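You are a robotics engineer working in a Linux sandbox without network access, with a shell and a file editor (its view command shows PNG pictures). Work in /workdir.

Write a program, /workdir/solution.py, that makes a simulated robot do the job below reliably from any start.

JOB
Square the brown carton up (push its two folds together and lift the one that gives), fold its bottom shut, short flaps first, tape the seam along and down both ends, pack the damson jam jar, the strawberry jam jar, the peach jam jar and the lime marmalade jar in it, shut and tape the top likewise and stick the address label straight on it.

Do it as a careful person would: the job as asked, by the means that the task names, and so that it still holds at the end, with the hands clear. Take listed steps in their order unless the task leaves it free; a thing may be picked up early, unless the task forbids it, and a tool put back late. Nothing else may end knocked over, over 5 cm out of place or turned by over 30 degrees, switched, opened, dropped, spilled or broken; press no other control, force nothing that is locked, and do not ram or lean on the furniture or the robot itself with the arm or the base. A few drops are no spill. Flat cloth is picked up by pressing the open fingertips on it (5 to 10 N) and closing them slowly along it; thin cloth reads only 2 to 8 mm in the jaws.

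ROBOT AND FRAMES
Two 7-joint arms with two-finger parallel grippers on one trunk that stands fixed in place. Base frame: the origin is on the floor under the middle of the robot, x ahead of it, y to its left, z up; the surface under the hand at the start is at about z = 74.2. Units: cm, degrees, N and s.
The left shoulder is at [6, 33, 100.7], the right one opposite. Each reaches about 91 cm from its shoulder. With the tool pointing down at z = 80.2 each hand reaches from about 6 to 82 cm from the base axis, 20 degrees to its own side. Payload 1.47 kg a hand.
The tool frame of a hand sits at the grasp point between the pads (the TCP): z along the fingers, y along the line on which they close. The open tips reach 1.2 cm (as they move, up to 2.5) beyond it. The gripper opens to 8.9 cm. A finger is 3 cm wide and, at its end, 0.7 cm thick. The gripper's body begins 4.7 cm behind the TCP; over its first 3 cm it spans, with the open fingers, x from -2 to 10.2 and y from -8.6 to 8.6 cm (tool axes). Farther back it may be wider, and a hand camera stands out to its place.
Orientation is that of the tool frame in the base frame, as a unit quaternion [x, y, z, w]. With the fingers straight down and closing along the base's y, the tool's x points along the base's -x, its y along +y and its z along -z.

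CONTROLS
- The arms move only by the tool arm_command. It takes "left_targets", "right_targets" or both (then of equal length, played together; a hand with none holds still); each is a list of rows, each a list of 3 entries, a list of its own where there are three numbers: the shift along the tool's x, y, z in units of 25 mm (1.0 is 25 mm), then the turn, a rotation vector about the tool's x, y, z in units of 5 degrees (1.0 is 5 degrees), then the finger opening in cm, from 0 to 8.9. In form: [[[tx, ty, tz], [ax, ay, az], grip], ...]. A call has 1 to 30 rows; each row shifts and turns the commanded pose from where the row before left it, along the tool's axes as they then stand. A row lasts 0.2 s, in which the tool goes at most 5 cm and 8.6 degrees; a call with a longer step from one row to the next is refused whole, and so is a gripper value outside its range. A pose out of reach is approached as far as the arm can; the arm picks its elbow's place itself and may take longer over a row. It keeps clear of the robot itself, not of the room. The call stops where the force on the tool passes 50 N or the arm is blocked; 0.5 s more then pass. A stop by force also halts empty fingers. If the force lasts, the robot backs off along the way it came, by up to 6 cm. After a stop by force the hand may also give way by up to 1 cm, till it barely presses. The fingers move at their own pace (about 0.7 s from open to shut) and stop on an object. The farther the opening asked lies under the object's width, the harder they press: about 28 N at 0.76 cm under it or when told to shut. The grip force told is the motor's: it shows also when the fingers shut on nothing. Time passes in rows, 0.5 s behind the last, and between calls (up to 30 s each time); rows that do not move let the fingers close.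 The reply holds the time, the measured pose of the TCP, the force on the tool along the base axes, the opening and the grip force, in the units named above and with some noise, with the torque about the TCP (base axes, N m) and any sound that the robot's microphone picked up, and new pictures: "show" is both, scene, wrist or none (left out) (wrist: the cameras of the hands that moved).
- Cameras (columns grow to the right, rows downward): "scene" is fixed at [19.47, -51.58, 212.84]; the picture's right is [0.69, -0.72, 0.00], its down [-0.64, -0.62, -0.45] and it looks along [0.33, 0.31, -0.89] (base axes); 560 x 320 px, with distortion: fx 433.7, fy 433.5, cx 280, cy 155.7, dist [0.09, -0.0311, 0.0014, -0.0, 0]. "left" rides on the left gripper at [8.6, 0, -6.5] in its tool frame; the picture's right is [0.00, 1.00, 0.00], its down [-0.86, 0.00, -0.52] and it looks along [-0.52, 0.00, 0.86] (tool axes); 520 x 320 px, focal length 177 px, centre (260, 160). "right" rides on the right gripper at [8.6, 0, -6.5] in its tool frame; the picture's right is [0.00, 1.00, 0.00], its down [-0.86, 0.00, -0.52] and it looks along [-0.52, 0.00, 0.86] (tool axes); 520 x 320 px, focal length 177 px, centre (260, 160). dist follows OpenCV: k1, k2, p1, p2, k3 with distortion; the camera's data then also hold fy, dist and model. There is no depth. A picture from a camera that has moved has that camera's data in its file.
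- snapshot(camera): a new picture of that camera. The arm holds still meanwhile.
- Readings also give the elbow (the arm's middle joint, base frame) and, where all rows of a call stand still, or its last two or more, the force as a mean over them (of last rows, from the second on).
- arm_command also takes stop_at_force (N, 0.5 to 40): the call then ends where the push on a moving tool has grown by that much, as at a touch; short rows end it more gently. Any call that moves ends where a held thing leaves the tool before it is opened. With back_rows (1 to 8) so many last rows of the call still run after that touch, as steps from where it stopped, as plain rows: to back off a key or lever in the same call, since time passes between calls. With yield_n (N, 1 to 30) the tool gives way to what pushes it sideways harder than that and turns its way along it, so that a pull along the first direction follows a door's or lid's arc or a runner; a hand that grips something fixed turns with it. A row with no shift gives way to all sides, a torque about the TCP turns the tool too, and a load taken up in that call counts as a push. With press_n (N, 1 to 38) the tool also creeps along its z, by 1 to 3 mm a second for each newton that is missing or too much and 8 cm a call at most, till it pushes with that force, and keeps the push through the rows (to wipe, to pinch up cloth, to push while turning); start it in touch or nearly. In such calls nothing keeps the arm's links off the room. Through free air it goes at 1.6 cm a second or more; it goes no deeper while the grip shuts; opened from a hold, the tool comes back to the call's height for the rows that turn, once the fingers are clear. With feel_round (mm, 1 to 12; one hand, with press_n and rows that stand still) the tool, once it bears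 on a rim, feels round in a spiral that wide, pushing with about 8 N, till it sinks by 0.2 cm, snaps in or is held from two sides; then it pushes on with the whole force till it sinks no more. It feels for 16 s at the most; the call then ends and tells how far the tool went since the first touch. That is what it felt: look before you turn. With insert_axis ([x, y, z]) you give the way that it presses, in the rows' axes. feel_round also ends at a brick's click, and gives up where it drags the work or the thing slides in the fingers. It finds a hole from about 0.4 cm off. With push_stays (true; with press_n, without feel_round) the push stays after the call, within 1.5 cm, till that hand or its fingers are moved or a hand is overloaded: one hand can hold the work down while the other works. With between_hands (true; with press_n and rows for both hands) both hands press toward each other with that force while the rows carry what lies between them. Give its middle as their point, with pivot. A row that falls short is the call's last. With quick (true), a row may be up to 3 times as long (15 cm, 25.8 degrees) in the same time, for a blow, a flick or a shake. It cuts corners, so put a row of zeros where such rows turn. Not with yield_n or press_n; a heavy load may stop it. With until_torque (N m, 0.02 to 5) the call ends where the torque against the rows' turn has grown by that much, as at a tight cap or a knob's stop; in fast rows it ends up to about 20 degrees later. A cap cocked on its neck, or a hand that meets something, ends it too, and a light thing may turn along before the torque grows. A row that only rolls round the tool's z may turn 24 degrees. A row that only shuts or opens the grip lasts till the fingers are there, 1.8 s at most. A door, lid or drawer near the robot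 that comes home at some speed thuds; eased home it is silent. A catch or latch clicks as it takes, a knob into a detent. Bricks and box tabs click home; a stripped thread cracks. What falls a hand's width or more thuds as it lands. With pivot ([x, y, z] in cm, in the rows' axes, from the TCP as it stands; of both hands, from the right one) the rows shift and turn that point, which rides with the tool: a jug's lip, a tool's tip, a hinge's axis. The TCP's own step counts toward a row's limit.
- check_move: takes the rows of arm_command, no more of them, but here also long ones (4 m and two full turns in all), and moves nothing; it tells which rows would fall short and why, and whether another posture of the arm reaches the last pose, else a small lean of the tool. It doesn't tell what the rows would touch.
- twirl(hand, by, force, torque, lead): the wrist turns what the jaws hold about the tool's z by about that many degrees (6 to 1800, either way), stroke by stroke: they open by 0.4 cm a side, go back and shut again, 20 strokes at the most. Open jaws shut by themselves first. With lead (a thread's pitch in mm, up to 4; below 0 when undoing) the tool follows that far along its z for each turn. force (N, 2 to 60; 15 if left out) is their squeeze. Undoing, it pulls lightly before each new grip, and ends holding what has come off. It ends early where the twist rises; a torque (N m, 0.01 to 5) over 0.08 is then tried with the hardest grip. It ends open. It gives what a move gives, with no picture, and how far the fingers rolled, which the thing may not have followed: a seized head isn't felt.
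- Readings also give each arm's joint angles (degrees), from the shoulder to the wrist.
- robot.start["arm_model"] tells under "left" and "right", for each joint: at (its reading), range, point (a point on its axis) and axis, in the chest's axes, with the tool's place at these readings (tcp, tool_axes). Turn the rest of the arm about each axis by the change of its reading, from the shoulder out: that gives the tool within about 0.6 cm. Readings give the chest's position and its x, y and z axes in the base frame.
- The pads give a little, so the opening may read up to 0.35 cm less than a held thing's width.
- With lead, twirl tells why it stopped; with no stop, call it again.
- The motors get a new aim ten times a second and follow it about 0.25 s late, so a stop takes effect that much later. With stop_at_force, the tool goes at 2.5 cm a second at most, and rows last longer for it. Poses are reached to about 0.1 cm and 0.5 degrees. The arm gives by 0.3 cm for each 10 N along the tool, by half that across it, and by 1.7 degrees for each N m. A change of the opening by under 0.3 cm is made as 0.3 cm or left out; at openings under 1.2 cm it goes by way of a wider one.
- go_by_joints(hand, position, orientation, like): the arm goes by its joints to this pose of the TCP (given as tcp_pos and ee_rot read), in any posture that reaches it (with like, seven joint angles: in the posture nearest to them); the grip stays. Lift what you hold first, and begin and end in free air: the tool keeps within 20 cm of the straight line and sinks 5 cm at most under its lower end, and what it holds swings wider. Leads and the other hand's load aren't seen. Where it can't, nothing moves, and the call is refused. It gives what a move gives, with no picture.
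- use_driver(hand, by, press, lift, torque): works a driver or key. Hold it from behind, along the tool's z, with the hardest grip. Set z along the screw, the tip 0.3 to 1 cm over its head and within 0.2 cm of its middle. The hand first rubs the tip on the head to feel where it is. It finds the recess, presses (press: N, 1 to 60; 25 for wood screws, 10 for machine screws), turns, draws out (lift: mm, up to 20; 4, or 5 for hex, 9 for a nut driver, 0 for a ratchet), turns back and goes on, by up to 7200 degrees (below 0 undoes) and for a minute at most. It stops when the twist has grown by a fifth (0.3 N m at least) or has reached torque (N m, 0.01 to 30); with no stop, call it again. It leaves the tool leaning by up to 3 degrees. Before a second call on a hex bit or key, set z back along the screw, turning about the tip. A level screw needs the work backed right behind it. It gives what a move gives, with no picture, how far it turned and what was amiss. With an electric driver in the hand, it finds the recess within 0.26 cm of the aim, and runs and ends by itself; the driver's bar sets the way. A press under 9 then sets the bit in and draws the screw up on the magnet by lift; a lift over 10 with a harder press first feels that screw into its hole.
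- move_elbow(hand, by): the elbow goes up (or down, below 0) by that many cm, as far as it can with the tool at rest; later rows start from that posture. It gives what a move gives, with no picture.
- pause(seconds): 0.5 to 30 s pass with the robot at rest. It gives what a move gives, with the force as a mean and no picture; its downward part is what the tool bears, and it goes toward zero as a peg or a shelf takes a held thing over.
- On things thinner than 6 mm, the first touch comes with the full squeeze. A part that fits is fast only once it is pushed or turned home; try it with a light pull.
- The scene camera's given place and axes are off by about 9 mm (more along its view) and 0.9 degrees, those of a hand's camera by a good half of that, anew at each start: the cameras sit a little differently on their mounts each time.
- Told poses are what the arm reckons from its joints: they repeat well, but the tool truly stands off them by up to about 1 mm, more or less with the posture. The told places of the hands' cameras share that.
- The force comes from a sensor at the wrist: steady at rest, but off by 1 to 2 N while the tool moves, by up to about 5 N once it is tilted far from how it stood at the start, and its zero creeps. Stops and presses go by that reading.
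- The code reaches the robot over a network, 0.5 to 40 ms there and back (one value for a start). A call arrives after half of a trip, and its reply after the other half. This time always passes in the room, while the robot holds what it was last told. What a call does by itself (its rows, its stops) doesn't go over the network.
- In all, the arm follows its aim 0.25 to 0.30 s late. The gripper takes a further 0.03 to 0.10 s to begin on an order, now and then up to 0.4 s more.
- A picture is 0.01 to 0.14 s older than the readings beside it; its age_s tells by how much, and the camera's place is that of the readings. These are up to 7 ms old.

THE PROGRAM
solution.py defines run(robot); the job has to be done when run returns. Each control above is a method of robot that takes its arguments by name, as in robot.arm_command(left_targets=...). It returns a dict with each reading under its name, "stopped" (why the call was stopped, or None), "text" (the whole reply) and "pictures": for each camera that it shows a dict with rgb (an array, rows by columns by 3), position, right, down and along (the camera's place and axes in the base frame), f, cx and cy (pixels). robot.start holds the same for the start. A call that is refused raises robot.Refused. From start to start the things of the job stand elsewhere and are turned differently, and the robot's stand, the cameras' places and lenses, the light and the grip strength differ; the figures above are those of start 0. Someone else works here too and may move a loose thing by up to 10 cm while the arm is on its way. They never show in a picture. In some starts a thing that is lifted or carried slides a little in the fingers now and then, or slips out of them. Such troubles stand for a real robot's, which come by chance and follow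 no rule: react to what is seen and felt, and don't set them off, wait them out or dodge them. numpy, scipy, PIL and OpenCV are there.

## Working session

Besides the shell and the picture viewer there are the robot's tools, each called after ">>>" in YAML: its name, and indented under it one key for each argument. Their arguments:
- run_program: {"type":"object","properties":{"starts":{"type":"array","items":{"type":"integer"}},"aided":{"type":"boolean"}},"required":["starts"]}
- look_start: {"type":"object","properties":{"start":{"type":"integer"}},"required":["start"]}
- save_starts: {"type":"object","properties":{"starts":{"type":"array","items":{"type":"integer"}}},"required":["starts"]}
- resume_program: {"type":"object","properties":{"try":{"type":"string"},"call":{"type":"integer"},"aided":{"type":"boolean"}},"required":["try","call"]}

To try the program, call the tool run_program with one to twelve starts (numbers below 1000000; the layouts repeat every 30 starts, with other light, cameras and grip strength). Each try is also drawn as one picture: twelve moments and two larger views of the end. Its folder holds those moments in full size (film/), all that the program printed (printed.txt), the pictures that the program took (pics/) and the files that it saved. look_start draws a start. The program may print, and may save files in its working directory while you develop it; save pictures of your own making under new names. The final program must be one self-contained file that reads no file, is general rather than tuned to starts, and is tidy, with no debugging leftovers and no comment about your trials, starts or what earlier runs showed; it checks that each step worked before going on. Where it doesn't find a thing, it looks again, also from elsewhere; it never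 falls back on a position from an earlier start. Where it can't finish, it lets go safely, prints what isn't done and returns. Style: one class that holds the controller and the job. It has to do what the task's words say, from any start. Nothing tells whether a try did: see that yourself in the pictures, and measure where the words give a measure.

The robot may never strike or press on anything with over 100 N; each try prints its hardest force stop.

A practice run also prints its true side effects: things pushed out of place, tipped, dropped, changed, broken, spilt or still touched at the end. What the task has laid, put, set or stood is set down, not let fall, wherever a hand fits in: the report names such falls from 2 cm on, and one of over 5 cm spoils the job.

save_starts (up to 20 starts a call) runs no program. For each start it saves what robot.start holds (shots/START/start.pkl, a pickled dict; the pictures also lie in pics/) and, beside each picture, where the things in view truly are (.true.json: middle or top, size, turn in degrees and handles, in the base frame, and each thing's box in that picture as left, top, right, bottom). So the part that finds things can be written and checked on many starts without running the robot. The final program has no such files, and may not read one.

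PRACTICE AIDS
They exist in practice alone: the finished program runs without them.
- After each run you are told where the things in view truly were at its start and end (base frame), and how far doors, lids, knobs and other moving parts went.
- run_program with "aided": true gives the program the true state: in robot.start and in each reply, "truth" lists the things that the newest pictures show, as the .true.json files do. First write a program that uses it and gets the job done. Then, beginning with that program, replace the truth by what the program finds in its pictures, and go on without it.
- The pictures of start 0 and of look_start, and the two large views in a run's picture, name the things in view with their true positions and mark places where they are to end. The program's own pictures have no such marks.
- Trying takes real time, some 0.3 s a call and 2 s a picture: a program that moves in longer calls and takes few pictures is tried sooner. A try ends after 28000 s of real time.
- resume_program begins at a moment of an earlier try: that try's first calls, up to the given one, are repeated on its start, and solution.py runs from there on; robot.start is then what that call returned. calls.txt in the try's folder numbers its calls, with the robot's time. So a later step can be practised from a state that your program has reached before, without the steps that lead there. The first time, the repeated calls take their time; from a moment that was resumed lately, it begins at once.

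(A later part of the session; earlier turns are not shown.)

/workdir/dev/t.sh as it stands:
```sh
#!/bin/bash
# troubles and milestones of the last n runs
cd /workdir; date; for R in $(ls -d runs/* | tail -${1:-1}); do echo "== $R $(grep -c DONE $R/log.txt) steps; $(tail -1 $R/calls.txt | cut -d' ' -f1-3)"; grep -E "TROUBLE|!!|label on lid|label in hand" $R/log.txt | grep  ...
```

```bash
cd /workdir && dev/t.sh 6 260; cat dev/truth.py
```

```text
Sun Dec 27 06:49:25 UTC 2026
== runs/067_start39 11 steps; 534 999.2 s
488 TROUBLE the carton is not to be seen as it should stand
498 TROUBLE the left hand missed the far flap
512 TROUBLE the left hand missed the far flap
  !! 525 stopped in row 21 (left hand): the force on the tool passed its limit at 62 N (the readings are from after the [] [[8, 52, 13, 89, 105, 66, -52], [-1, 15, 4, 107, -1, 57, 145]]
525 TROUBLE hard stop
Stopped because hard stop. Not done: shutting and taping its top, sticking the label on.
== runs/067_start40 13 steps; 611 1154.9 s
  !! 318 stopped in row 4 (right hand): the held thing left the tool [] [[-8, -29, 1, 118, 1, 90, -6], [28, 33, 19, 95, -18, 31, 11]]
318 TROUBLE the strawberry jam jar slipped out of the fingers
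335 TROUBLE the fingers missed the strawberry jam jar
  !! 382 stopped in row 4 (right hand): the held thing left the tool [] [[-8, -29, 2, 119, 1, 89, -6], [30, 50, 20, 58, -16, 73, -22]]
382 TROUBLE the peach jam jar slipped out of the fingers
565 label in hand [ 0.71  0.24 -0.1 ]
606 label on lid [-0.41 -0.02] -0.05
== runs/067_start41 11 steps; 403 740.6 s
366 TROUBLE the right hand missed the near flap
376 TROUBLE the right hand missed the near flap
386 TROUBLE the right hand missed the near flap
396 TROUBLE the right hand missed the near flap
Stopped because the right hand missed the near flap. Not done: shutting and taping its top, sticking the label on.
== runs/067_start44 13 steps; 550 1036.5 s
  !! 469  ['right hand out of reach, approached as far as the arm can: row 7 (row 7: the arm would meet the other arm; short by 1.3 cm and 0.0 degrees)'] [[57, 43, -38, 100, 116, 54, -46], [-13, -45, 65, 148, 30, 7, 143]]
505 label in hand [-0.08  0.12 -0.01]
545 label on lid [-0.03 -0.02] -0.89
== runs/067_start46 11 steps; 965 1759.2 s
124 TROUBLE the tape gun hangs askew in the fingers
221 TROUBLE the tape does not lie along the seam and down both ends
235 TROUBLE the carton is not to be seen as it should stand
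433 TROUBLE the fingers came down on the damson jam jar
588 TROUBLE the tape gun hangs askew in the fingers
613 TROUBLE the tape gun hangs askew in the fingers
638 TROUBLE the tape gun hangs askew in the fingers
663 TROUBLE the tape gun hangs askew in the fingers
663 TROUBLE the tape gun hangs askew in the fingers
711 TROUBLE the tape gun hangs askew in the fingers
736 TROUBLE the tape gun hangs askew in the fingers
761 TROUBLE the tape gun hangs askew in the fingers
786 TROUBLE the tape gun hangs askew in the fingers
786 TROUBLE the tape gun hangs askew in the fingers
807 TROUBLE the carton is not to be seen as it should stand
857 TROUBLE the tape gun hangs askew in the fingers
  !! 901 stopped in row 9 (left hand): the held thing left the tool [] [[-10, 47, 51, 112, -25, -7, 24], [0, -10, 11, 131, 17, 22, 128]]
  !! 927  ["right hand out of reach, approached as far as the arm can: row 3 (row 3: the arm would meet the robot's body; short by 0.5 cm and 0.0 degrees)"] [[-13, 73, 64, 94, -21, 4, 21], [-31, -60, 92, 152, 20, 4, 173]]
960 TROUBLE the tape does not lie along the seam and down both ends
Stopped because the tape does not lie along the seam and down both ends. Not done: shutting and taping its top, sticking the label on.
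== runs/067_start47 11 steps; 558 1024.9 s
293 TROUBLE the fingers missed the damson jam jar
388 TROUBLE the left hand missed the far flap
402 TROUBLE the left hand missed the far flap
416 TROUBLE the left hand missed the far flap
  !! 504  ['right hand out of reach, approached as far as the arm can: row 1 (row 1: the arm would meet the other arm; short by 0.3 cm and 1.0 degrees)'] [[38, 68, -30, 51, 95, 73, -33], [-55, -69, 89, 128, 37, 20, 159]]
  !! 505  ['right hand out of reach, approached as far as the arm can: row 1 (row 1: the arm would meet the other arm; short by 0.5 cm and 1.0 degrees)'] [[38, 68, -30, 51, 95, 73, -33], [-55, -69, 89, 128, 37, 20, 159]]
  !! 506  ['right hand out of reach, approached as far as the arm can: row 1 (row 1: the arm would meet the other arm; short by 0.3 cm and 1.0 degrees)'] [[38, 68, -30, 51, 95, 73, -33], [-55, -70, 89, 128, 37, 20, 159]]
  !! 507  ['right hand out of reach, approached as far as the arm can: row 1 (row 1: the arm would meet the other arm; short by 0.4 cm and 1.0 degrees)'] [[38, 68, -30, 51, 95, 73, -33], [-55, -70, 89, 128, 37, 20, 159]]
  !! 508  ['right hand out of reach, approached as far as the arm can: row 1 (row 1: the arm would meet the other arm; short by 0.4 cm and 1.0 degrees)'] [[38, 68, -30, 51, 95, 73, -33], [-55, -70, 89, 128, 37, 20, 159]]
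  !! 509  ['right hand out of reach, approached as far as the arm can: row 1 (row 1: the arm would meet the other arm; short by 0.4 cm and 1.0 degrees)'] [[38, 68, -30, 51, 95, 73, -33], [-55, -70, 89, 128, 37, 20, 159]]
  !! 510  ['right hand out of reach, approached as far as the arm can: row 2 (row 2: the arm would meet the other arm; short by 0.5 cm and 0.0 degrees)'] [[38, 68, -30, 51, 95, 73, -33], [-55, -70, 89, 128, 37, 20, 159]]
  !! 511  ['right hand out of reach, approached as far as the arm can: row 1 (row 1: the arm would meet the other arm; short by 0.4 cm and 0.0 degrees)'] [[38, 68, -30, 51, 95, 73, -33], [-55, -70, 89, 128, 37, 20, 159]]
  !! 512  ['right hand out of reach, approached as far as the arm can: row 1 (row 1: the arm would meet the other arm; short by 0.4 cm and 0.0 degrees)'] [[38, 68, -30, 51, 95, 73, -33], [-55, -70, 89, 128, 37, 20, 159]]
  !! 513  ['right hand out of reach, approached as far as the arm can: row 1 (row 1: the arm would meet the other arm; short by 0.4 cm and 0.0 degrees)'] [[38, 68, -30, 51, 95, 73, -33], [-55, -70, 89, 128, 37, 20, 159]]
  !! 514  ['right hand out of reach, approached as far as the arm can: row 1 (row 1: the arm would meet the other arm; short by 0.5 cm and 0.0 degrees)'] [[38, 68, -30, 51, 95, 73, -33], [-55, -70, 89, 128, 37, 20, 159]]
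  !! 515  ['right hand out of reach, approached as far as the arm can: row 1 (row 1: the arm would meet the other arm; short by 0.5 cm and 0.0 degrees)'] [[38, 68, -30, 51, 95, 73, -33], [-55, -70, 89, 128, 37, 20, 159]]
  !! 516  ['right hand out of reach, approached as far as the arm can: row 1 (row 1: the arm would meet the other arm; short by 0.5 cm and 0.0 degrees)'] [[38, 68, -30, 51, 95, 73, -33], [-55, -70, 89, 128, 37, 20, 159]]
  !! 517  ['right hand out of reach, approached as far as the arm can: row 1 (row 1: the arm would meet the other arm; short by 0.5 cm and 0.0 degrees)'] [[38, 68, -30, 51, 95, 73, -33], [-55, -70, 89, 128, 37, 20, 159]]
  !! 518  ['right hand out of reach, approached as far as the arm can: row 1 (row 1: the arm would meet the other arm; short by 0.5 cm and 0.0 degrees)'] [[38, 68, -30, 51, 95, 73, -33], [-55, -70, 89, 128, 37, 20, 159]]
  !! 519  ['right hand out of reach, approached as far as the arm can: row 1 (row 1: the arm would meet the other arm; short by 0.5 cm and 0.0 degrees)'] [[38, 68, -30, 51, 95, 73, -33], [-55, -70, 89, 128, 37, 20, 159]]
  !! 520  ['right hand out of reach, approached as far as the arm can: row 1 (row 1: the arm would meet the other arm; short by 0.5 cm and 0.0 degrees)'] [[38, 68, -30, 51, 95, 73, -33], [-55, -70, 89, 128, 37, 20, 159]]
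  !! 521  ['right hand out of reach, approached as far as the arm can: row 1 (row 1: the arm would meet the other arm; short by 0.5 cm and 0.0 degrees)'] [[38, 68, -30, 51, 95, 73, -33], [-55, -70, 89, 128, 37, 20, 159]]
  !! 522  ['right hand out of reach, approached as far as the arm can: row 1 (row 1: the arm would meet the other arm; short by 0.5 cm and 0.0 degrees)'] [[38, 68, -30, 51, 95, 73, -33], [-55, -70, 89, 128, 37, 20, 159]]
  !! 523  ['right hand out of reach, approached as far as the arm can: row 1 (row 1: the arm would meet the other arm; short by 0.5 cm and 0.0 degrees)'] [[38, 68, -30, 51, 95, 73, -33], [-55, -70, 89, 128, 37, 20, 159]]
  !! 524  ['right hand out of reach, approached as far as the arm can: row 1 (row 1: the arm would meet the other arm; short by 0.5 cm and 0.0 degrees)'] [[38, 68, -30, 51, 95, 73, -33], [-55, -70, 89, 128, 37, 20, 159]]
  !! 525  ['right hand out of reach, approached as far as the arm can: row 1 (row 1: the arm would meet the other arm; short by 0.5 cm and 0.0 degrees)'] [[38, 68, -30, 51, 95, 73, -33], [-55, -70, 89, 128, 37, 20, 159]]
553 TROUBLE the tape does not lie along the seam and down both ends
Stopped because the tape does not lie along the seam and down both ends. Not done: shutting and taping its top, sticking the label on.
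import builtins, pickle
REFUSED_FREE=0
np.set_printoptions(precision=2,suppress=True,linewidth=200)
def log(*a):
    with open('log.txt','a') as f: builtins.print(*a,file=f)
def r1(v): return '['+','.join('%.1f'%x for x in v)+']'
class Dev(CartonPacker):
    ncall=0; verbose=True; shots=0
    def call(s,name,**kw):
        with open('states.pkl','ab') as f: pickle.dump((s.ncall,{k:v for k,v in s.__dict__.items() if k not in('robot','reading','overview','peek','heard')}),f)
        s.ncall+=1; before={h:(s.reading[h+'_joint angles'],s.aim[h]) for h in HANDS}; r=s.logged(name,kw)
        with open('calls.pkl','ab') as f: pickle.dump(dict(n=s.ncall,name=name,kw=kw,before=before,after={k:v for k,v in r.items() if k not in('pictures','truth')}),f)
        if (r['stopped'] and 'as was asked' not in r['stopped']) or 'out of reach' in r['text']:
            log('  !!',s.ncall,(r['stopped'] or '')[:110],[l[:210] for l in r['text'].split('\n') if 'out of reach' in l],[[int(x) for x in s.reading[h+'_joint angles']] for h in HANDS])
            if s.strict and ('passed its limit' in (r['stopped'] or '') or 'blocked' in (r['stopped'] or '')): s.need(False,'hard stop')
        snd=[l for l in r['text'].split('\n') if 'ound' in l or 'heard' in l or 'microphone' in l]
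        s.heard=s.heard+[l.replace('heard: ','') for l in snd]
        return r
    def logged(s,name,kw):
        try: return super().call(name,**kw)
        except Refusal as e: s.ncall-=REFUSED_FREE; log('  !!',s.ncall,name,e); raise
    def T(s):
        T=s.reading.get('truth',[]); T=T['things'] if isinstance(T,dict) else T
        return {t['name'].replace('brown carton ',''):t for t in T}
    def mark(s,tag,*values):
        if values: return log(s.ncall,tag,*[np.round(v,2) if v is not None and not isinstance(v,str) else v for v in values])
        B=np.array([s.u,s.v,Z]); out=[s.ncall,tag]
        if tag.startswith('roll'):
            p,R=s.pose('right'); a,A,_=s.aim['right']; o=s.at(0,0,LID)
            return log(*out,'at',r1((B@(p+R@s.roller-o))[::2]),'aim',r1((B@(a+A@s.roller-o))[::2]),'F'+r1(B@s.force('right')),'LF'+r1(B@s.force('left')),*s.noises())
        for h in HANDS:
            out+=[h[0].upper()+r1(B@(s.tips(h)-s.middle)),'F'+r1(B@s.force(h)),'w%.1f'%s.opening(h),str([int(x) for x in s.reading[h+'_joint angles']]).replace(' ','')]
        if s.held==('right','tape gun') and s.roller is not None and s.opening('right')>1.5 and s.aim['right'][2]==0:
            p,R=s.pose('right'); out+=['roller'+r1(B@(p+R@s.roller-s.at(0,0,LID)))]
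        if tag in('flat','lifted'): out+=['span %.2f'%np.linalg.norm(s.tips('left')-s.tips('right'))]
        log(*out,*s.noises())
        if s.verbose and tag in s.peek: s.state()
    heard=[]
    def noises(s): h,s.heard=s.heard,[]; return h
    peek=(); strict=True
    def state(s,cam='scene'):
        s.call('snapshot',camera=cam); T=s.T(); B=np.array([s.u,s.v,Z])
        nm=lambda n:''.join(w[:2] if w in('back','bottom') else w[0] for w in n.split() if w!='flap')
        log('     ',' '.join(f"{nm(n)}={t['now']}" for n,t in T.items() if 'now' in t),'|',*[nm(n)+r1(B@(np.array(t['centre'])-s.middle)) for n,t in T.items() if n.endswith(('wall','carton')) or ' jar' in n and np.linalg.norm(np.array(t['centre'])-s.middle)<12],T.get('inside',{}).get('yaw'))
    def view(s,hand,picture=None):
        v=super().view(hand,picture)
        pickle.dump(dict(view={**v,'rgb':(v['rgb']*255).astype(np.uint8),'hsv':None},white=s.white[hand],truth=s.T(),hand=hand,pose=s.pose(hand),box=(s.middle,s.u,s.stance,s.leans),gun=s.gun,mat=s.mat),open('k%03d_%s.pkl'%(s.ncall,hand),'wb')); return v
    def fit_carton(s,view,stance,any_flaps):
        r=super().fit_carton(view,stance,any_flaps); T=s.T()
        if r[0]>GOOD_FIT and 'left wall' in T and 'right wall' in T and s.stance!='flat':
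            l,q=np.array(T['left wall']['centre']),np.array(T['right wall']['centre']); log('      true',r1((l+q)/2),'%.1f'%((bearing(q-l)+180)%180-180),'wall',T['left wall'].get('now'))
        return r

def resumed(robot):
    import base64; b=Dev(robot); b.__dict__.update(pickle.loads(base64.b64decode(STATE))); return b
def guarded(b,job):
    try: job()
    except Trouble as e: log('GAVE UP',repr(e))
    b.state()
```

```bash
cd /workdir && cat dev/p5_jars.py dev/p6_label.py; cat dev/kv.py | head -60
```

```text
    # ---------------------------------------------------------------- jars

    def jar_grasp(self, hand, name, place, tilts):
        """The roomiest pose in reach from which a hand grips a jar by its top: (merit, pose); or None."""
        found, ahead = [], bearing(place - SHOULDER[hand])
        for tilt, turn in itertools.product(tilts, range(-90, 91, 15)):
            pose = place + (JAR_GRIP_HEIGHT - JAR_HEIGHT / 2) * Z, leaning(-heading(ahead + turn), tilt, heading(ahead + turn)), 7.2
            if min(reach_left_over(hand, pose), reach_left_over(hand, moved(pose, 12 * Z))) > 2.5:
                room = self.room_for(pose, name)
                if room > -0.8:
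                    found.append((min(room, 2.5) - abs(turn) / 100 - tilt / 60, pose))
        return max(found, key=lambda one: one[0], default=None)

    def find_jars(self, names):
        """Look over the jars' side of the table, from one place after another, till these jars' places are known."""
        for hand, ahead, left, back in (('left', -6, 34, 8), ('left', 4, 40, 16), ('right', -6, 14, 8), ('left', -8, 26, 20),
                                        ('right', -4, -22, 8)):
            if set(names) - set(self.jars):
                self.note_jars(self.look(hand, self.mat + [ahead, left, 0], [-back, 0, 38]))
                self.rest(hand)
        for name in names:
            self.need(name in self.jars, f'the {name} is not to be seen standing on the table')

    def sight_jar(self, hand, name):
        """Look where a jar is now, from where the hand is or else from nearby. Gives how far it is from where it was."""
        before = self.jars.pop(name)
        self.note_jars(self.view(hand))
        for offset in ([-15, 0, 26], [-8, 10, 33], [-8, -10, 33]):
            if name not in self.jars:
                self.rise(hand, 97)
                self.note_jars(self.look(hand, before, offset))
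        self.need(name in self.jars, f'the {name} is not where it was')
        return self.jars[name] - before

    def take_jar(self, hand, name, tilts):
        """Grip a jar and lift it over the others. Tells whether it was within the hand's reach."""
        for _ in range(5):
            grasp = self.jar_grasp(hand, name, self.jars[name], tilts)
            if grasp is None:
                return False
            pose, fingers = grasp[1], grasp[1][1][:, 2]
            self.rise(hand, 99)
            self.move(**{hand: [self.raised(hand, moved(pose, -10 * fingers), 99), moved(pose, -10 * fingers)]})
            off = self.sight_jar(hand, name)
            if np.linalg.norm(off) < 1.5:
                break
        pose, place = moved(pose, off), self.jars.pop(name)
        self.move(**{hand: [moved(pose, -10 * fingers), moved(pose, -4.5 * fingers)]})
        self.need(self.move(**{hand: pose}, stop_at_force=6), f'the fingers came down on the {name}')
        self.need(3.5 < self.grip(hand, 0) < 5.5, f'the fingers missed the {name}')
        self.mark('jar gripped')
        self.held = hand, name
        self.lifted.add(name)
        if self.label and all(abs((place - self.label[0]) @ turned(Z, self.label[1]))[:2] < LABEL_HALF_SIZE[:2] + JAR_RADIUS):
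            self.shift(hand, 0.3 * Z - 3.5 * heading(self.label[1]), step=1)
        self.shift(hand, 9.5 * Z, step=3)
        return True

    def set_jar_down(self, hand, pose, way_in):
        """Lower the jar along a direction till it stands, let it go, and draw the hand out the same way."""
        landed = not self.move(**{hand: (pose[0] + 1.5 * way_in, pose[1])}, stop_at_force=4)
        self.mark('jar down')
        self.need(landed and self.pose(hand)[0][2] < pose[0][2] + 2.2, 'a jar did not get down to its place')
        self.held = None
        self.grip(hand, self.opening(hand) + 1.2)
        self.shift(hand, -9 * way_in, step=2)

    def hand_on(self, name, tilt):
        """Let the left hand stand its jar where the right one reaches it."""
        found, held_at = [], np.degrees(np.arccos(min(1, -self.aim['left'][1][2, 2])))
        for x, y in itertools.product(range(-12, 4, 3), range(13, 42, 3)):
            place = self.mat + [x, y, JAR_HEIGHT / 2]
            if all(np.linalg.norm(place - there) > 7.5 for there in self.jars.values()):
                put = self.jar_grasp('left', name, place, [held_at])
                take = put and self.jar_grasp('right', name, place, [tilt])
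                if take:
                    found.append((min(put[0], take[0]) + 0.02 * x - 2 * (abs(y - MAT_HALF_SIZE[1]) < 2.6), put[1], place))
        self.need(found, f'there is no free place for the {name} that both hands reach')
        _, pose, place = max(found, key=lambda one: one[0])
        self.move(left=(pose[0] + 9.5 * Z, pose[1]), step=3.5, turn=6)
        self.shift('left', -5 * Z)
        self.set_jar_down('left', pose, -Z)
        self.jars[name] = place
        self.rest('left')

    def pack_jar(self, name):
        """Stand a jar at a free place in the carton. The hand leans inward so that its links pass the short flap."""
        def room(slot):
            return min([6] + [np.linalg.norm(slot[:2] - other) for other in self.packed.values()])

        if name in self.packed:
            return
        s, t, tilt = max(np.array(JAR_SLOTS), key=room)
        if not self.held:
            self.find_jars([name])
            if not self.take_jar('right', name, [tilt]):
                self.rest('right')
                self.take_jar('left', name, (0, 20, 35, 48))
        if self.carries('left'):
            self.hand_on(name, tilt)
            self.take_jar('right', name, [tilt])
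        self.jars.pop(name, None)
        self.need(self.held, f'the {name} is out of reach')
        lean = turned(self.v, -12 * np.sign(s))
        pose = self.at(s, t, JAR_GRIP_HEIGHT + 0.2 - SHORT_HINGE), lean @ leaning(-self.v, tilt, self.v)
        way_in = -lean @ Z
        self.move(right=[self.raised('right', self.pose('right'), 99), (pose[0] - 19 * way_in, pose[1])], step=3.5, turn=6)
        self.mark('over carton')
        self.set_jar_down('right', pose, way_in)
        self.shift('right', 10 * Z)
        self.look_into_carton()
        self.need(name in self.packed, f'the {name} is not to be seen in the carton')

    # ---------------------------------------------------------------- the label

    @staticmethod
    def holding_label(tips, along, pitch, opening=0.0):
        """The left hand with one fingertip over the other, pointing along the label and pitched down."""
        return by_tips(tips, tool_axes(cos(pitch) * along - sin(pitch) * Z, np.cross(along, Z)))[:2] + (opening,)

    def find_label(self):
        place = self.label[0] if self.label else self.mat + [10, 31, 7]
        for offset in ([-6, 0, 22], [-6, 0, 22], [-10, 0, 38], [-10, 15, 38]):
            found = self.fit_label(self.look('left', place, offset), LABEL_HEIGHT)
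            if found and np.linalg.norm(found[0] - place) < 4:
                self.label = found
                return
            place = found[0] if found else place
        self.need(False, 'the address label is not to be seen on its feeder')

    def on_feeder(self, back, up, opening):
        along = heading(self.label[1])
        return self.holding_label(self.label[0] + (LABEL_GRIP - LABEL_HALF_SIZE[0] - back) * along + up * Z, along, 20, opening)

    def take_label(self):
        """Pinch the end of the label that stands out from the feeder, and peel it off."""
        self.rest('left')
        self.find_label()
        self.move(left=[self.on_feeder(7, 10, 3), self.on_feeder(3, 0.6, 3)])
        self.need(self.move(left=self.on_feeder(0, 0.5, 3), stop_at_force=5), 'the fingers ran into the label feeder')
        self.grip('left', 0)
        self.mark('label gripped')
        self.move(left=[self.on_feeder(back, up, 0) for back, up in ((-0.1, 1.2), (0, 2), (0.3, 3.5), (1, 5))], step=0.5)
        self.move(left=self.on_feeder(4, 14, 0), step=2)
        self.label_in_hand = True

    def find_label_in_hand(self):
        """Find the carton, and how far the label has slid in the left fingers: ahead, to the left, and round."""
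        fingers, camera = self.pose('left')[1][:, 2], self.pose('left')[1][:, 0]
        along = turned(camera, -LABEL_DROOP) @ fingers
        plane = np.column_stack([along, -camera, np.cross(camera, along)])
        stripe = self.tips('left') + (LABEL_STRIPE - LABEL_GRIP) * along
        view = self.find_carton(beside_left=True)
        for offset in (12 * self.u + 16 * Z, 16 * self.u - 4 * self.v + 12 * Z, None):
            for slide in self.stripes({**view, 'place': (view['place'] - stripe) @ plane, 'axes': plane.T @ view['axes']}, 0):
                self.mark('label in hand', slide)
                if np.linalg.norm(slide[:2]) < 3:
                    return slide * (abs(slide) > [1, 1, 3])
            if offset is not None:
                view = self.look('right', stripe, offset, -self.v)
        self.label_in_hand = False
        self.need(False, 'the label is not in the fingers')

    def dabbing(self, s, t, height):
        back = np.interp(np.linalg.norm((self.middle - SHOULDER['right'])[:2]), [60, 68], [0, 20])
        return by_tips(self.at(s, t, LID + height), leaning(-self.v, back, self.v))

    def dab(self, places):
        """Press the right fingertips on the lid at one place (s, t) after another, and keep them on the last.

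        Stroking would drag the carton over the mat.
        """
        self.move(right=[self.dabbing(*places[0], 3), self.dabbing(*places[0], 0.3)], hold=2)
        free = self.force('right')
        self.need(self.bear('right', -8 * Z, free), 'the right hand missed the lid')
        depth = (self.aim['right'][0] - self.dabbing(*places[0], 0)[0])[2]
        self.move(right=[self.dabbing(*place, depth + lift) for one, other in zip(places, places[1:])
                         for place, lift in ((one, 1.1), (other, 1.1), (other, 0), (other, 0))], rows=2, on=True)
        self.mark('dabbed')
        self.need((self.force('right') - free)[2] > 3, 'the right hand missed the lid')

    def lay_label(self):
        """Lay the label on the lid from its far end on, and let it go while the right hand holds it down."""
        self.move(left=self.holding_label(self.at(-16, 0, LID + 12), self.u, 48), step=3.5)
        ahead, left, turn = self.find_label_in_hand()
        along = turned(Z, -turn) @ self.u
        stripe = self.at(LABEL_STRIPE - LABEL_HALF_SIZE[0], 0, LID)
        free_length = 2 * LABEL_HALF_SIZE[0] - LABEL_GRIP + ahead
        far_end = stripe - left * np.cross(Z, along) + (2 * LABEL_HALF_SIZE[0] - LABEL_STRIPE + 0.2) * along

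        def laying(angle):
            return self.holding_label(far_end + (free_length - 0.15) * (sin(angle) * Z - cos(angle) * along), along, 48)

        self.move(right=self.dabbing(9, -3, 12))
        self.move(left=[moved(laying(59), 3.5 * Z), moved(laying(59), Z)], step=2.5)
        self.move(left=[laying(angle) for angle in (59, 48, 36, 24, 14, 8)], step=0.6)
        self.mark('laid')
        self.dab([(s, 0) for s in (4.9, 3.7, 2.5, 1.3)])
        self.grip('left', 1.5)
        self.label_in_hand, self.label_laid = False, True
        self.shift('left', 0.8 * Z - 3 * along, step=0.4)
        self.shift('left', 10 * Z - 6 * along)
        self.mark('let go')
        self.shift('right', 3 * Z, on=True)
        self.rest('left')

    def stick_label(self):
        if not self.label_laid:
            if not self.label_in_hand:
                self.take_label()
            self.lay_label()
        lane = np.linspace(5, -5, 9)
        self.dab([(s, 0) for s in lane[3:]] + [(s, 3) for s in lane[::-1]] + [(s, -3) for s in lane])
        self.shift('right', 10 * Z)
        self.grip('right', 8.9)
        found = self.fit_label(self.find_carton(), self.middle[2] + LID)
        self.need(found, 'the label is not to be seen on the carton')
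        self.mark('label on lid', np.array([self.u, self.v]) @ (found[0] - self.middle), (found[1] - bearing(self.u) + 90) % 180 - 90)
        self.need(abs(heading(found[1]) @ self.v) < sin(8), 'the label sits askew')
# offline helpers for saved views
import glob,pickle,sys
exec(''.join(open(f).read() for f in sorted(glob.glob('/workdir/dev/p[0-9]_*.py'))))
from PIL import Image
np.set_printoptions(precision=2,suppress=True,linewidth=200)
def kload(f):
    d=pickle.load(open(f,'rb')); v=d['view']; v['rgb']=v['rgb'].astype(np.float32)/255; v['hsv']=cv2.cvtColor(v['rgb']*d['white'],cv2.COLOR_RGB2HSV); return v,d
def overlay(v,shapes=(),mask=None):
    im=(v['rgb']*255).astype(np.uint8).copy()
    if mask is not None: im[mask]=(0.5*im[mask]+np.array([127,0,127])).astype(np.uint8)
    for sh in shapes:
        m=(drawn(v,sh)>0.5).astype(np.uint8); cs,_=cv2.findContours(m,cv2.RETR_LIST,cv2.CHAIN_APPROX_NONE); cv2.drawContours(im,cs,-1,(0,0,255),1)
    return im
def sheet(ims,cols,out='/workdir/v/a.png',scale=1):
    h=max(i.shape[0] for i in ims); w=max(i.shape[1] for i in ims); rows=-(-len(ims)//cols); S=np.zeros((rows*h,cols*w,3),np.uint8)
    for k,i in enumerate(ims): S[k//cols*h:k//cols*h+i.shape[0],k%cols*w:k%cols*w+i.shape[1]]=i
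    if scale!=1: S=cv2.resize(S,None,fx=scale,fy=scale,interpolation=cv2.INTER_AREA if scale<1 else cv2.INTER_LINEAR)
    Image.fromarray(S).save(out)
class Off(CartonPacker):
    def __init__(s,d=None):
        if d: s.mat=d['mat']; s.middle,s.u,s.stance,s.leans=d['box']; s.v=np.cross(Z,s.u); s.jars={}; s.packed=[]; s.gun=d.get('gun')
    def mark(s,tag,*v): print('  ',tag,*[np.round(x,2) if x is not None and not isinstance(x,str) else x for x in v])
```

```bash
cd /workdir && R=runs/067_start39; awk '$1>=455 || /^ /' $R/log.txt | sed -n '/DONE packing the lime/,$p' | cut -c1-260 | head -60; echo; R=runs/067_start41; sed -n '/DONE packing the lime/,$p' $R/log.txt | cut -c1-260 | head -20
```

```text
364 DONE packing the lime marmalade jar L[-61.3,22.8,30.7] F[-0.2,0.2,0.1] w6.1 [-7,-29,1,119,0,90,-6] R[-4.7,-4.9,31.0] F[0.1,0.0,0.6] w8.9 [-7,-7,17,106,0,64,10]
366 TROUBLE the right hand missed the near flap L[-61.3,22.8,30.7] F[0.3,0.3,0.1] w6.1 [-7,-29,1,119,0,90,-6] R[0.2,-8.8,7.8] F[0.8,0.7,4.4] w0.0 [-9,12,13,114,-3,53,52]
374 carton fit upright [ 66.74 -21.41 -47.21   0.22  -0.05 -33.79 -27.45] 0.97
374 carton fit upright [ 66.83 -21.33 -47.07   0.52  -0.08 -36.98 -25.74] 0.97
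374 carton fit upright [ 64.91 -22.73 -53.55  -0.29   0.86  45.   -55.04] 0.81
      true [66.7,-21.4,78.9] -46.8 wall 89.8
376 TROUBLE the right hand missed the near flap L[-61.6,17.9,31.6] F[0.2,0.1,0.4] w8.9 [-7,-29,1,119,0,90,-6] R[0.1,-8.8,7.6] F[-0.2,0.6,0.6] w0.0 [0,18,6,105,-2,55,54]
384 carton fit upright [ 66.59 -21.43 -47.22  -0.2   -0.54 -32.57 -30.37] 0.97
384 carton fit upright [ 66.71 -21.34 -46.91   0.38  -0.22 -36.84 -27.07] 0.96
384 carton fit upright [ 68.58 -19.95 -61.38  -2.33   0.83  45.    -1.08] 0.74
      true [66.7,-21.4,78.9] -46.8 wall 89.8
386 TROUBLE the right hand missed the near flap L[-61.6,18.0,31.6] F[0.1,0.1,0.1] w8.9 [-7,-29,1,119,0,90,-6] R[0.0,-8.7,7.6] F[-0.6,1.0,1.4] w0.0 [0,18,6,106,-2,55,54]
394 carton fit upright [ 67.   -21.19 -46.62   0.36  -0.01 -35.74 -28.16] 0.96
394 carton fit upright [ 67.   -21.17 -46.7    0.22   0.21 -35.14 -26.08] 0.96
394 carton fit upright [ 68.81 -19.11 -34.3    2.1    1.52  45.    45.  ] 0.71
      true [67.0,-21.1,78.9] -46.8 wall 89.8
396 TROUBLE the right hand missed the near flap L[-61.5,18.2,31.6] F[0.2,0.1,0.3] w8.9 [-7,-29,1,119,0,90,-6] R[0.1,-8.9,7.7] F[-0.1,2.1,1.9] w0.0 [0,19,6,104,-2,56,54]
      bat=-34.0 lt=-1.3 baw=90.2 rt=-1.3 lw=89.8 ft=-27.3 | bc[0.1,8.2,-0.3] djj[-4.8,3.3,-1.2] sjj[4.8,3.3,-1.2] pjj[-4.9,-1.8,-1.2] lmj[5.1,-2.2,-1.2] baw[0.1,-6.2,-0.3] lw[-10.1,1.0,-0.3] -46.0
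```

```bash
cd /workdir && R=runs/067_start39; grep -n "" $R/log.txt | tail -50 | cut -c1-260; ls $R/k4[6-9]* $R/k5*
```

```text
283:458 roll -8.6 -5.4 54 180 f=-2.6,-0.1 at [-8.7,-5.4] aim [-8.0,-5.1] F[-3.0,0.5,-4.3] LF[0.7,2.4,4.0]
284:458 down near wall L[-1.6,6.9,2.4] F[0.7,2.4,4.0] w0.0 [12,60,29,72,57,30,-32] R[-20.8,1.4,13.0] F[-3.0,0.5,-4.3] w2.2 [-46,-54,98,149,40,-8,150] roller[-8.7,0.2,-5.4]
285:459 roll -8.7 -6.8 54 180 f=-2.0,0.3 at [-8.6,-6.8] aim [-8.1,-6.5] F[-2.3,0.6,-3.9] LF[1.0,2.2,3.9]
286:460 roll -8.6 -6.8 48 180 f=-2.5,0.1 at [-8.6,-6.8] aim [-8.1,-6.5] F[-2.9,0.4,-4.1] LF[0.9,2.4,3.8]
287:461 roll -8.6 -6.8 44 180 f=-3.2,0.4 at [-8.6,-6.8] aim [-8.0,-6.5] F[-3.6,-0.0,-3.8] LF[1.0,2.3,3.7]
288:462 roll -8.6 -6.8 41 180 f=-4.2,1.6 at [-8.6,-6.7] aim [-8.0,-6.6] F[-4.6,0.0,-2.6] LF[1.2,1.8,3.4]
289:463 roll -8.6 -6.8 38 180 f=-2.3,0.8 at [-8.4,-6.7] aim [-7.9,-6.6] F[-2.7,0.3,-3.4] LF[1.3,1.4,3.0]
290:464 roll -8.4 -6.8 35 180 f=-4.8,2.1 at [-8.5,-6.6] aim [-7.7,-6.6] F[-5.2,0.1,-2.1] LF[1.1,1.5,3.0]
291:464 tilted L[-1.6,6.7,2.3] F[1.1,1.5,3.0] w0.0 [13,60,29,72,57,30,-32] R[-15.6,1.5,14.9] F[-5.2,0.1,-2.1] w2.2 [-45,-24,83,149,33,-10,139] roller[-8.5,0.2,-6.6]
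292:465 off wall L[-1.7,6.8,2.2] F[0.5,1.8,3.3] w0.0 [13,60,29,72,57,30,-32] R[-24.3,1.4,13.7] F[-0.5,0.2,-4.2] w2.2 [-38,-47,91,149,37,-1,154] roller[-14.9,0.2,-6.7]
293:466 cut L[-1.7,6.8,2.2] F[0.6,1.7,3.2] w0.0 [13,60,29,72,57,30,-32] R[-21.1,1.1,32.4] F[-0.5,0.2,-4.5] w2.2 [-29,-51,58,136,29,24,141] roller[-11.6,-0.1,12.0]
294:      ft=-135.8 lt=85.0 lw=89.0 fbo=90.0 lbo=89.7 bat=42.8 rt=87.0 babo=90.0 | bc[4.3,2.7,-0.3] djj[-0.2,-1.0,-1.2] sjj[9.0,-1.7,-1.2] pjj[-0.9,-6.9,-1.2] lmj[8.9,-7.4,-1.2] lw[-6.1,-4.0,-0.3] None
295:474 gun down L[-61.6,18.6,30.3] F[0.0,0.2,-0.2] w0.0 [-8,-29,1,119,1,90,-6] R[31.6,-28.9,-3.7] F[0.1,0.0,-1.1] w2.2 [-80,48,50,117,40,-5,-92]
296:480 gun fit [ 63.39 -64.61  -0.18] 0.86
297:482 carton fit upright [ 64.57 -26.52 -43.96   1.95  90.    90.    90.  ] 0.75
298:482 carton fit upright [ 64.59 -26.5  -48.83   0.    90.    90.    90.  ] 0.74
299:482 carton fit upright [ 64.58 -26.59 -51.25  -0.1   90.    90.    90.  ] 0.73
300:484 carton fit upright [ 64.74 -26.66 -55.89  -2.58  90.    90.    90.  ] 0.74
301:484 carton fit upright [ 64.67 -26.52 -43.67   2.83  90.    90.    90.  ] 0.75
302:484 carton fit upright [ 64.61 -26.61 -50.26  -1.07  90.    90.    90.  ] 0.73
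303:486 carton fit upright [ 63.66 -27.51 -40.22  -0.84  90.    90.    90.  ] 0.7
304:486 carton fit upright [  64.57  -28.47 -135.08    1.86   90.     90.     90.  ] 0.74
305:486 carton fit upright [ 64.03 -27.47 -56.15   0.7   90.    90.    90.  ] 0.71
306:488 carton fit upright [ 63.92 -27.46 -52.89  -0.17  90.    90.    90.  ] 0.71
307:488 carton fit upright [ 64.73 -28.94  40.36  -0.99  90.    90.    90.  ] 0.76
308:488 carton fit upright [ 63.41 -27.92 -53.73   0.56  90.    90.    90.  ] 0.72
309:488 TROUBLE the carton is not to be seen as it should stand L[-61.6,18.6,30.3] F[-0.1,0.2,-0.3] w0.0 [-8,-29,1,119,1,90,-6] R[1.9,-10.4,39.3] F[-0.7,0.2,0.0] w8.9 [-1,-8,-2,94,11,77,-3]
310:494 carton fit upright [ 64.47 -26.72 -46.41   1.43  90.    90.    90.  ] 0.74
311:494 carton fit upright [ 66.3  -25.32 -50.82  -0.67  90.   -71.49  15.83] 0.95
312:494 carton fit upright [ 66.39 -25.27 -51.49  -0.85  90.   -61.64  16.86] 0.94
313:      true [60.9,-29.9,78.9] -51.8 wall 89.0
314:496 shorts held L[-13.3,4.8,12.6] F[0.0,0.4,-0.1] w4.0 [-3,49,62,111,40,-37,-89] R[0.0,-2.4,4.3] F[-0.6,-0.1,1.3] w7.6 [4,29,2,96,-1,54,147]
315:498 TROUBLE the left hand missed the far flap L[-7.0,5.8,9.4] F[-0.0,0.4,-0.1] w0.0 [9,56,52,93,41,-32,-91] R[-0.0,-2.4,4.3] F[-0.6,0.0,1.3] w7.6 [4,29,2,96,-1,54,147]
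316:508 carton fit upright [ 66.45 -25.17 -49.47   1.16  90.   -76.08  13.06] 0.94
317:508 carton fit upright [ 66.44 -25.2  -51.37  -0.53  90.   -81.36  14.2 ] 0.94
318:508 carton fit upright [ 66.34 -25.3  -50.23   0.57  90.   -74.22   9.58] 0.93
319:      true [60.9,-29.9,78.9] -51.8 wall 89.0
320:510 shorts held L[-13.1,5.2,12.8] F[0.2,0.4,-0.1] w4.0 [54,29,-15,98,142,9,-153] R[0.0,-2.4,4.3] F[-0.2,-0.2,1.8] w7.6 [8,29,-2,96,1,54,146]
321:512 TROUBLE the left hand missed the far flap L[-7.1,6.0,9.3] F[0.2,0.4,-0.3] w0.0 [54,43,-15,82,135,8,-143] R[-0.0,-2.4,4.3] F[-0.6,0.2,2.7] w7.6 [8,29,-2,96,1,54,146]
322:522 carton fit upright [ 66.37 -25.34 -51.21   0.08  90.   -74.41   9.1 ] 0.92
323:522 carton fit upright [ 66.48 -25.21 -51.62  -0.81  90.   -73.8   13.07] 0.94
324:522 carton fit upright [ 61.13 -29.54 -51.95  -0.39  90.    38.43 -93.37] 0.96
325:      true [60.9,-29.9,78.9] -51.8 wall 89.0
326:524 carton fit upright [  61.42  -29.33  -51.81   -0.45   90.   -160.58  -97.24] 0.97
327:524 carton fit upright [ 66.18 -25.42 -50.73   0.07  90.   -69.31  19.07] 0.93
328:524 carton fit upright [ 66.19 -25.46 -51.03  -0.44  90.   -71.55  18.73] 0.93
329:      true [60.9,-29.9,78.9] -51.8 wall 89.0
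330:  !! 525 stopped in row 21 (left hand): the force on the tool passed its limit at 62 N (the readings are from after the [] [[8, 52, 13, 89, 105, 66, -52], [-1, 15, 4, 107, -1, 57, 145]]
331:525 TROUBLE hard stop L[-12.6,15.5,7.6] F[-1.6,-0.3,4.6] w4.0 [8,52,13,89,105,66,-52] R[-0.0,-2.4,10.2] F[-0.3,-0.0,-0.6] w8.9 [-1,15,4,107,-1,57,145]
332:      bat=45.0 lt=85.3 rt=87.1 baw=91.0 lw=89.0 ft=-89.0 rw=89.0 babo=90.0 lbo=89.7 | bc[-0.0,6.5,-0.3] djj[-4.4,2.5,-1.2] sjj[4.8,2.3,-1.2] pjj[-4.6,-3.4,-1.2] lmj[5.0,-3.5,-1.2] baw[0.2,-7.9,-0.3] lw[-10.1,-0.8,-0.3] rw[10.3,-0.8,-0.3] -52.0
runs/067_start39/k480_right.pkl
runs/067_start39/k482_right.pkl
runs/067_start39/k484_right.pkl
runs/067_start39/k486_right.pkl
runs/067_start39/k488_right.pkl
runs/067_start39/k494_right.pkl
runs/067_start39/k508_right.pkl
runs/067_start39/k522_right.pkl
runs/067_start39/k524_right.pkl
```

```bash
cd /workdir && R=runs/067_start47; sed -n '/DONE packing the lime/,$p' $R/log.txt | grep -v "!!" | cut -c1-250 | head -48;  tail -22 $R/log.txt | cut -c1-250; ls $R/k5* $R/k3[6-9]*
```

```text
376 DONE packing the lime marmalade jar L[-56.6,25.7,30.6] F[-0.1,0.1,0.1] w6.1 [-7,-29,1,118,0,90,-6] R[-5.0,-4.8,30.9] F[-0.1,0.1,1.0] w8.9 [4,-9,10,108,-3,64,15]
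377 short ready L[-13.4,0.0,9.0] F[-0.4,-0.1,0.3] w0.0 [33,19,6,121,-38,0,34] R[13.5,0.9,9.1] F[-0.1,0.1,0.6] w0.0 [-1,36,2,77,5,59,41]
378 short over L[-5.5,-0.0,5.2] F[1.2,0.8,5.0] w0.0 [35,36,5,102,-36,1,32] R[5.3,0.8,4.1] F[-0.2,0.2,3.8] w0.0 [3,28,3,99,6,45,45]
381 short released L[-17.0,7.9,17.8] F[-0.3,0.3,0.0] w0.0 [-13,6,50,127,1,9,-8] R[7.4,0.7,18.7] F[-0.2,-0.1,0.7] w0.0 [2,23,2,82,5,68,45]
      rt=52.8 ft=-27.7 bat=-32.9 lt=51.3 rw=89.7 lw=89.7 baw=90.3 rbo=89.7 fbo=90.0 | bc[-0.1,7.2,-0.3] djj[-4.4,2.9,-1.2] sjj[4.9,2.9,-1.2] pjj[-4.4,-2.6,-1.2] lmj[5.1,-2.9,-1.2] rw[10.1,-0.0,-0.3] lw[-10.3,-0.1,-0.3] baw[0.0,-7.2,-0.3] -43.0
384 carton fit upright [ 61.05 -22.4  -42.69   0.02  55.   -17.74 -54.45] 0.96
384 carton fit upright [ 61.04 -22.34 -43.03  -0.21  55.   -17.15 -54.29] 0.97
384 carton fit upright [ 61.   -22.4  -42.64   0.24  55.   -17.09 -55.98] 0.97
386 shorts held L[-13.1,14.2,9.2] F[-0.4,-0.3,0.0] w4.0 [-43,79,78,124,9,-10,-34] R[0.1,-2.3,4.5] F[-0.1,-0.5,4.5] w7.4 [6,20,3,109,-1,49,143]
388 TROUBLE the left hand missed the far flap L[-7.0,11.1,7.1] F[-0.7,-0.1,0.1] w0.0 [-30,82,76,112,8,-11,-34] R[0.1,-2.4,4.4] F[0.7,-1.7,4.5] w7.6 [6,20,3,109,-1,49,143]
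398 carton fit upright [ 61.23 -24.26 -50.94  -0.23  55.   -16.63 -56.53] 0.96
398 carton fit upright [ 61.24 -24.22 -50.46   0.28  55.   -16.72 -55.69] 0.96
398 carton fit upright [ 63.23 -22.63 -50.44   0.54  55.   -46.86 244.93] 0.94
400 shorts held L[-13.1,14.3,9.1] F[-0.3,-0.1,0.2] w4.0 [9,36,10,102,99,53,-78] R[-0.0,-2.4,4.3] F[-0.2,-1.2,5.0] w7.4 [1,20,7,109,-3,49,150]
402 TROUBLE the left hand missed the far flap L[-7.0,11.2,7.1] F[0.1,0.2,0.0] w0.0 [15,44,12,91,101,46,-77] R[0.1,-2.5,4.3] F[1.1,-1.3,4.6] w7.5 [1,20,7,109,-3,49,151]
412 carton fit upright [ 61.46 -25.69 -56.75  -0.22  55.   -15.9  -54.2 ] 0.96
412 carton fit upright [ 63.93 -24.08 -56.53  -0.19  55.   -59.46 -10.65] 0.96
412 carton fit upright [ 60.2  -26.89 -65.15   0.09   9.15  45.    42.61] 0.68
414 shorts held L[-13.2,14.2,9.3] F[0.1,0.0,0.2] w4.0 [6,42,15,92,88,52,-73] R[-0.0,-2.3,4.4] F[-0.3,-0.1,4.9] w7.5 [1,20,5,110,-2,49,155]
416 TROUBLE the left hand missed the far flap L[-7.1,11.0,7.2] F[-0.4,-0.1,0.0] w0.0 [13,50,16,81,88,46,-71] R[0.1,-2.4,4.4] F[1.5,-0.8,4.0] w7.6 [1,20,5,110,-2,49,154]
426 carton fit upright [ 61.71 -27.09 -63.51  -0.15  55.   -18.1  -47.14] 0.96
426 carton fit upright [ 64.27 -25.87 -63.04   0.33  55.   -62.45 -10.05] 0.96
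426 carton fit upright [ 64.27 -25.85 -63.5   -0.19  55.   -61.32  -9.81] 0.96
428 shorts held L[-13.2,8.5,12.7] F[-0.0,-0.1,-0.2] w4.0 [12,34,21,95,82,25,-102] R[-0.0,-2.3,4.4] F[0.3,-0.8,4.6] w7.3 [2,25,4,102,-2,52,160]
430 pinched L[-6.7,7.3,9.7] F[0.1,-5.0,2.7] w0.4 [19,46,21,81,78,22,-97] R[-0.0,-2.3,4.4] F[-0.0,1.0,4.5] w7.6 [2,24,4,103,-2,51,160]
431 far flap L[-7.0,3.5,7.4] F[0.6,-3.3,5.0] w0.4 [92,68,-63,92,172,26,-175] R[-0.0,-2.5,4.2] F[0.1,0.2,0.7] w7.6 [2,25,4,103,-2,51,160]
433 near ready L[-7.1,3.7,7.3] F[0.5,-2.6,4.1] w0.4 [92,69,-63,91,172,26,-175] R[-2.0,-12.7,4.2] F[0.3,0.6,0.9] w0.0 [8,-2,-3,147,38,14,121]
434 near flap L[-7.2,3.9,7.3] F[-0.2,-1.0,3.2] w0.4 [92,69,-63,91,172,25,-175] R[-2.0,-2.3,6.9] F[0.8,-0.5,5.9] w0.0 [6,9,1,129,24,18,138]
435 near held L[-7.2,3.9,7.3] F[-0.1,-1.3,3.5] w0.4 [92,69,-63,91,172,25,-175] R[4.6,-2.0,5.9] F[0.3,-0.7,10.7] w0.0 [2,15,-1,122,30,22,127]
439 over L[-4.9,-0.0,11.2] F[0.8,-1.3,4.3] w8.9 [71,49,-42,81,95,35,-83] R[4.6,-2.0,5.8] F[0.7,1.1,7.9] w0.0 [2,15,-1,122,30,22,127]
440 hold L[-5.0,-0.0,6.1] F[-1.4,-2.2,8.5] w3.5 [71,52,-40,83,102,34,-89] R[4.5,-2.1,5.3] F[0.6,1.2,3.5] w0.0 [2,15,-1,122,30,22,127]
447 shut L[-5.1,-0.1,5.6] F[1.8,-1.8,21.0] w3.6 [70,52,-39,84,105,34,-92] R[4.5,-12.2,17.3] F[0.1,-0.0,0.9] w0.0 [-1,-10,-6,132,20,39,132]
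      lt=90.0 bat=90.3 ft=89.6 lbo=89.7 baw=90.3 rt=90.0 babo=90.0 fbo=90.0 rbo=89.7 | bc[-0.1,8.2,-0.3] djj[-4.4,4.1,-1.2] sjj[4.8,3.6,-1.2] pjj[-4.6,-1.4,-1.2] lmj[4.8,-2.2,-1.2] baw[-0.5,-6.2,-0.3] -65.0
450 carton fit upright [ 64.91 -25.2  -64.56   0.11  90.    90.    90.  ] 0.96
454 gun fit [ 62.23 -58.76   4.57] 0.85
458 gun fit [ 62.18 -58.81   4.55] 0.81
460 at gun L[-4.7,-1.2,5.5] F[0.1,-3.9,21.6] w3.7 [70,52,-39,84,104,34,-92] R[29.5,-21.0,-3.7] F[0.3,-0.0,1.3] w6.5 [-52,32,24,116,92,12,-129]
462 gun level L[-4.7,-1.2,5.5] F[1.7,-3.4,20.6] w3.7 [70,52,-39,84,104,34,-92] R[28.2,-23.9,17.5] F[-0.1,-0.0,-3.8] w2.2 [-31,11,0,101,6,59,-34] roller[37.4,-12.1,2.5]
463 gun in hand [47.58  0.17 -0.01] 0.99
466 gun in hand [47.76  0.15 -0.17] 0.99
468 roll 12.6 -6.0 3 0 f=2.3,0.2 at [11.6,-5.8] aim [11.6,-5.9] F[2.4,-0.1,-3.0] LF[0.3,-3.9,21.6]
469 roll 11.6 -6.0 3 0 f=5.2,0.1 at [11.3,-5.9] aim [10.7,-5.9] F[5.2,0.3,-3.1] LF[-0.1,-3.9,21.6] rip
470 roll 11.3 -6.0 3 0 f=6.0,0.4 at [11.1,-5.9] aim [10.3,-5.9] F[6.1,0.2,-2.8] LF[0.2,-3.8,21.5]
471 roll 11.1 -4.5 3 0 f=5.6,-0.7 at [11.0,-4.5] aim [10.2,-4.4] F[5.7,0.1,-3.9] LF[-0.0,-4.0,21.6] rip, snap, rip
472 roll 11.0 -3.0 3 0 f=5.9,-0.7 at [10.9,-3.0] aim [10.1,-2.9] F[6.0,-0.1,-3.9] LF[0.1,-3.8,21.6] rip
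473 roll 10.9 -1.5 3 0 f=5.9,-0.7 at [10.9,-1.5] aim [10.0,-1.4] F[5.9,0.1,-3.9] LF[-0.1,-3.9,21.7] rip
474 roll 10.9 -0.2 3 0 f=3.8,1.5 at [10.9,-0.1] aim [10.4,-0.1] F[3.9,0.3,-1.7] LF[0.2,-3.8,21.6]
475 roll 10.8 0.3 6 18 f=2.9,4.2 at [10.6,0.5] aim [10.3,0.3] F[2.9,0.3,1.0] LF[0.3,-3.9,21.4] rip
521 down near wall L[-6.3,5.8,5.2] F[0.2,-0.4,21.3] w0.0 [38,68,-30,51,95,73,-33] R[-23.6,1.2,18.8] F[0.2,0.4,-3.1] w2.2 [-55,-70,89,128,37,20,159] roller[-12.0,-0.1,0.2]
  !! 522  ['right hand out of reach, approached as far as the arm can: row 1 (row 1: the arm would meet the other arm; short by 0.5 cm and 0.0 degrees)'] [[38, 68, -30, 51, 95, 73, -33], [-55, -70, 89, 128, 37, 20, 159]]
522 roll -12.0 -6.8 54 180 f=-0.1,0.2 at [-12.0,0.2] aim [-12.0,0.2] F[-0.1,0.5,-3.0] LF[0.2,-0.4,21.2]
  !! 523  ['right hand out of reach, approached as far as the arm can: row 1 (row 1: the arm would meet the other arm; short by 0.5 cm and 0.0 degrees)'] [[38, 68, -30, 51, 95, 73, -33], [-55, -70, 89, 128, 37, 20, 159]]
523 roll -12.0 -6.8 54 180 f=-0.3,0.2 at [-12.0,0.2] aim [-12.0,0.2] F[-0.2,0.7,-3.0] LF[0.2,-0.4,21.3]
  !! 524  ['right hand out of reach, approached as far as the arm can: row 1 (row 1: the arm would meet the other arm; short by 0.5 cm and 0.0 degrees)'] [[38, 68, -30, 51, 95, 73, -33], [-55, -70, 89, 128, 37, 20, 159]]
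524 roll -12.0 -6.8 54 180 f=-0.1,-0.1 at [-12.0,0.2] aim [-12.0,0.2] F[-0.1,0.4,-3.3] LF[0.2,-0.4,21.2]
  !! 525  ['right hand out of reach, approached as far as the arm can: row 1 (row 1: the arm would meet the other arm; short by 0.5 cm and 0.0 degrees)'] [[38, 68, -30, 51, 95, 73, -33], [-55, -70, 89, 128, 37, 20, 159]]
525 roll -12.0 -6.8 54 180 f=0.0,0.0 at [-12.0,0.2] aim [-12.0,0.2] F[0.0,0.3,-3.2] LF[0.2,-0.4,21.2]
526 roll -12.0 -6.8 48 180 f=-4.2,0.2 at [-11.8,-6.7] aim [-11.4,-6.5] F[-4.1,0.4,-3.0] LF[0.4,-0.3,21.3] snap, rip
526 tilted L[-6.3,5.8,5.2] F[0.4,-0.3,21.3] w0.0 [38,68,-30,51,95,73,-33] R[-22.4,1.3,12.6] F[-4.1,0.4,-3.0] w2.2 [-59,-68,99,130,46,11,157] roller[-11.8,0.1,-6.7]
527 off wall L[-6.3,5.8,5.2] F[0.3,-0.4,21.2] w0.0 [38,68,-30,51,95,73,-33] R[-24.6,1.2,13.4] F[-0.3,0.1,-3.2] w2.2 [-57,-66,97,129,47,14,157] roller[-15.1,0.1,-6.7]
528 cut L[-6.3,5.8,5.2] F[1.0,0.1,20.8] w0.0 [38,68,-30,51,95,73,-33] R[-20.9,1.3,32.2] F[-0.1,0.4,-3.2] w2.2 [-55,-58,72,120,36,33,148] roller[-11.5,-0.0,12.0] snap
      lt=89.9 ft=90.2 bat=90.1 rt=89.9 baw=90.3 rw=89.7 | bc[0.0,7.3,-0.3] lmj[5.1,-2.8,-1.2] baw[-0.0,-7.1,-0.2] rw[10.2,0.0,-0.3] None
537 gun down L[-66.8,2.0,30.3] F[-0.1,0.3,-0.3] w0.0 [-7,-29,1,118,0,90,-6] R[29.6,-20.8,-3.7] F[0.2,0.2,-0.4] w2.2 [-84,48,55,127,26,-9,-81]
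543 gun fit [ 62.44 -58.82   3.83] 0.85
545 carton fit upright [ 65.11 -24.78 -63.03  -0.15  90.    90.    90.  ] 0.97
545 tape [0.4  0.38 0.39 0.38 0.38 0.38 0.38]
549 tape [0.44 0.43 0.44]
553 tape [0.04 0.02 0.02]
553 TROUBLE the tape does not lie along the seam and down both ends L[-66.5,3.4,31.5] F[-0.3,0.7,-0.3] w8.9 [-8,-29,2,118,1,90,-6] R[1.3,-22.1,33.6] F[-0.1,0.6,0.3] w8.9 [-7,-13,2,102,0,91,-4]
      bat=90.1 baw=90.3 rt=89.9 lt=89.9 ft=90.2 rw=89.7 lw=89.7 | bc[0.1,7.1,-0.3] baw[0.0,-7.3,-0.3] rw[10.3,-0.2,-0.3] lw[-10.2,0.0,-0.3] None
runs/067_start47/k364_right.pkl
runs/067_start47/k376_right.pkl
runs/067_start47/k384_right.pkl
runs/067_start47/k398_right.pkl
runs/067_start47/k543_right.pkl
runs/067_start47/k545_right.pkl
runs/067_start47/k547_right.pkl
runs/067_start47/k551_left.pkl
```

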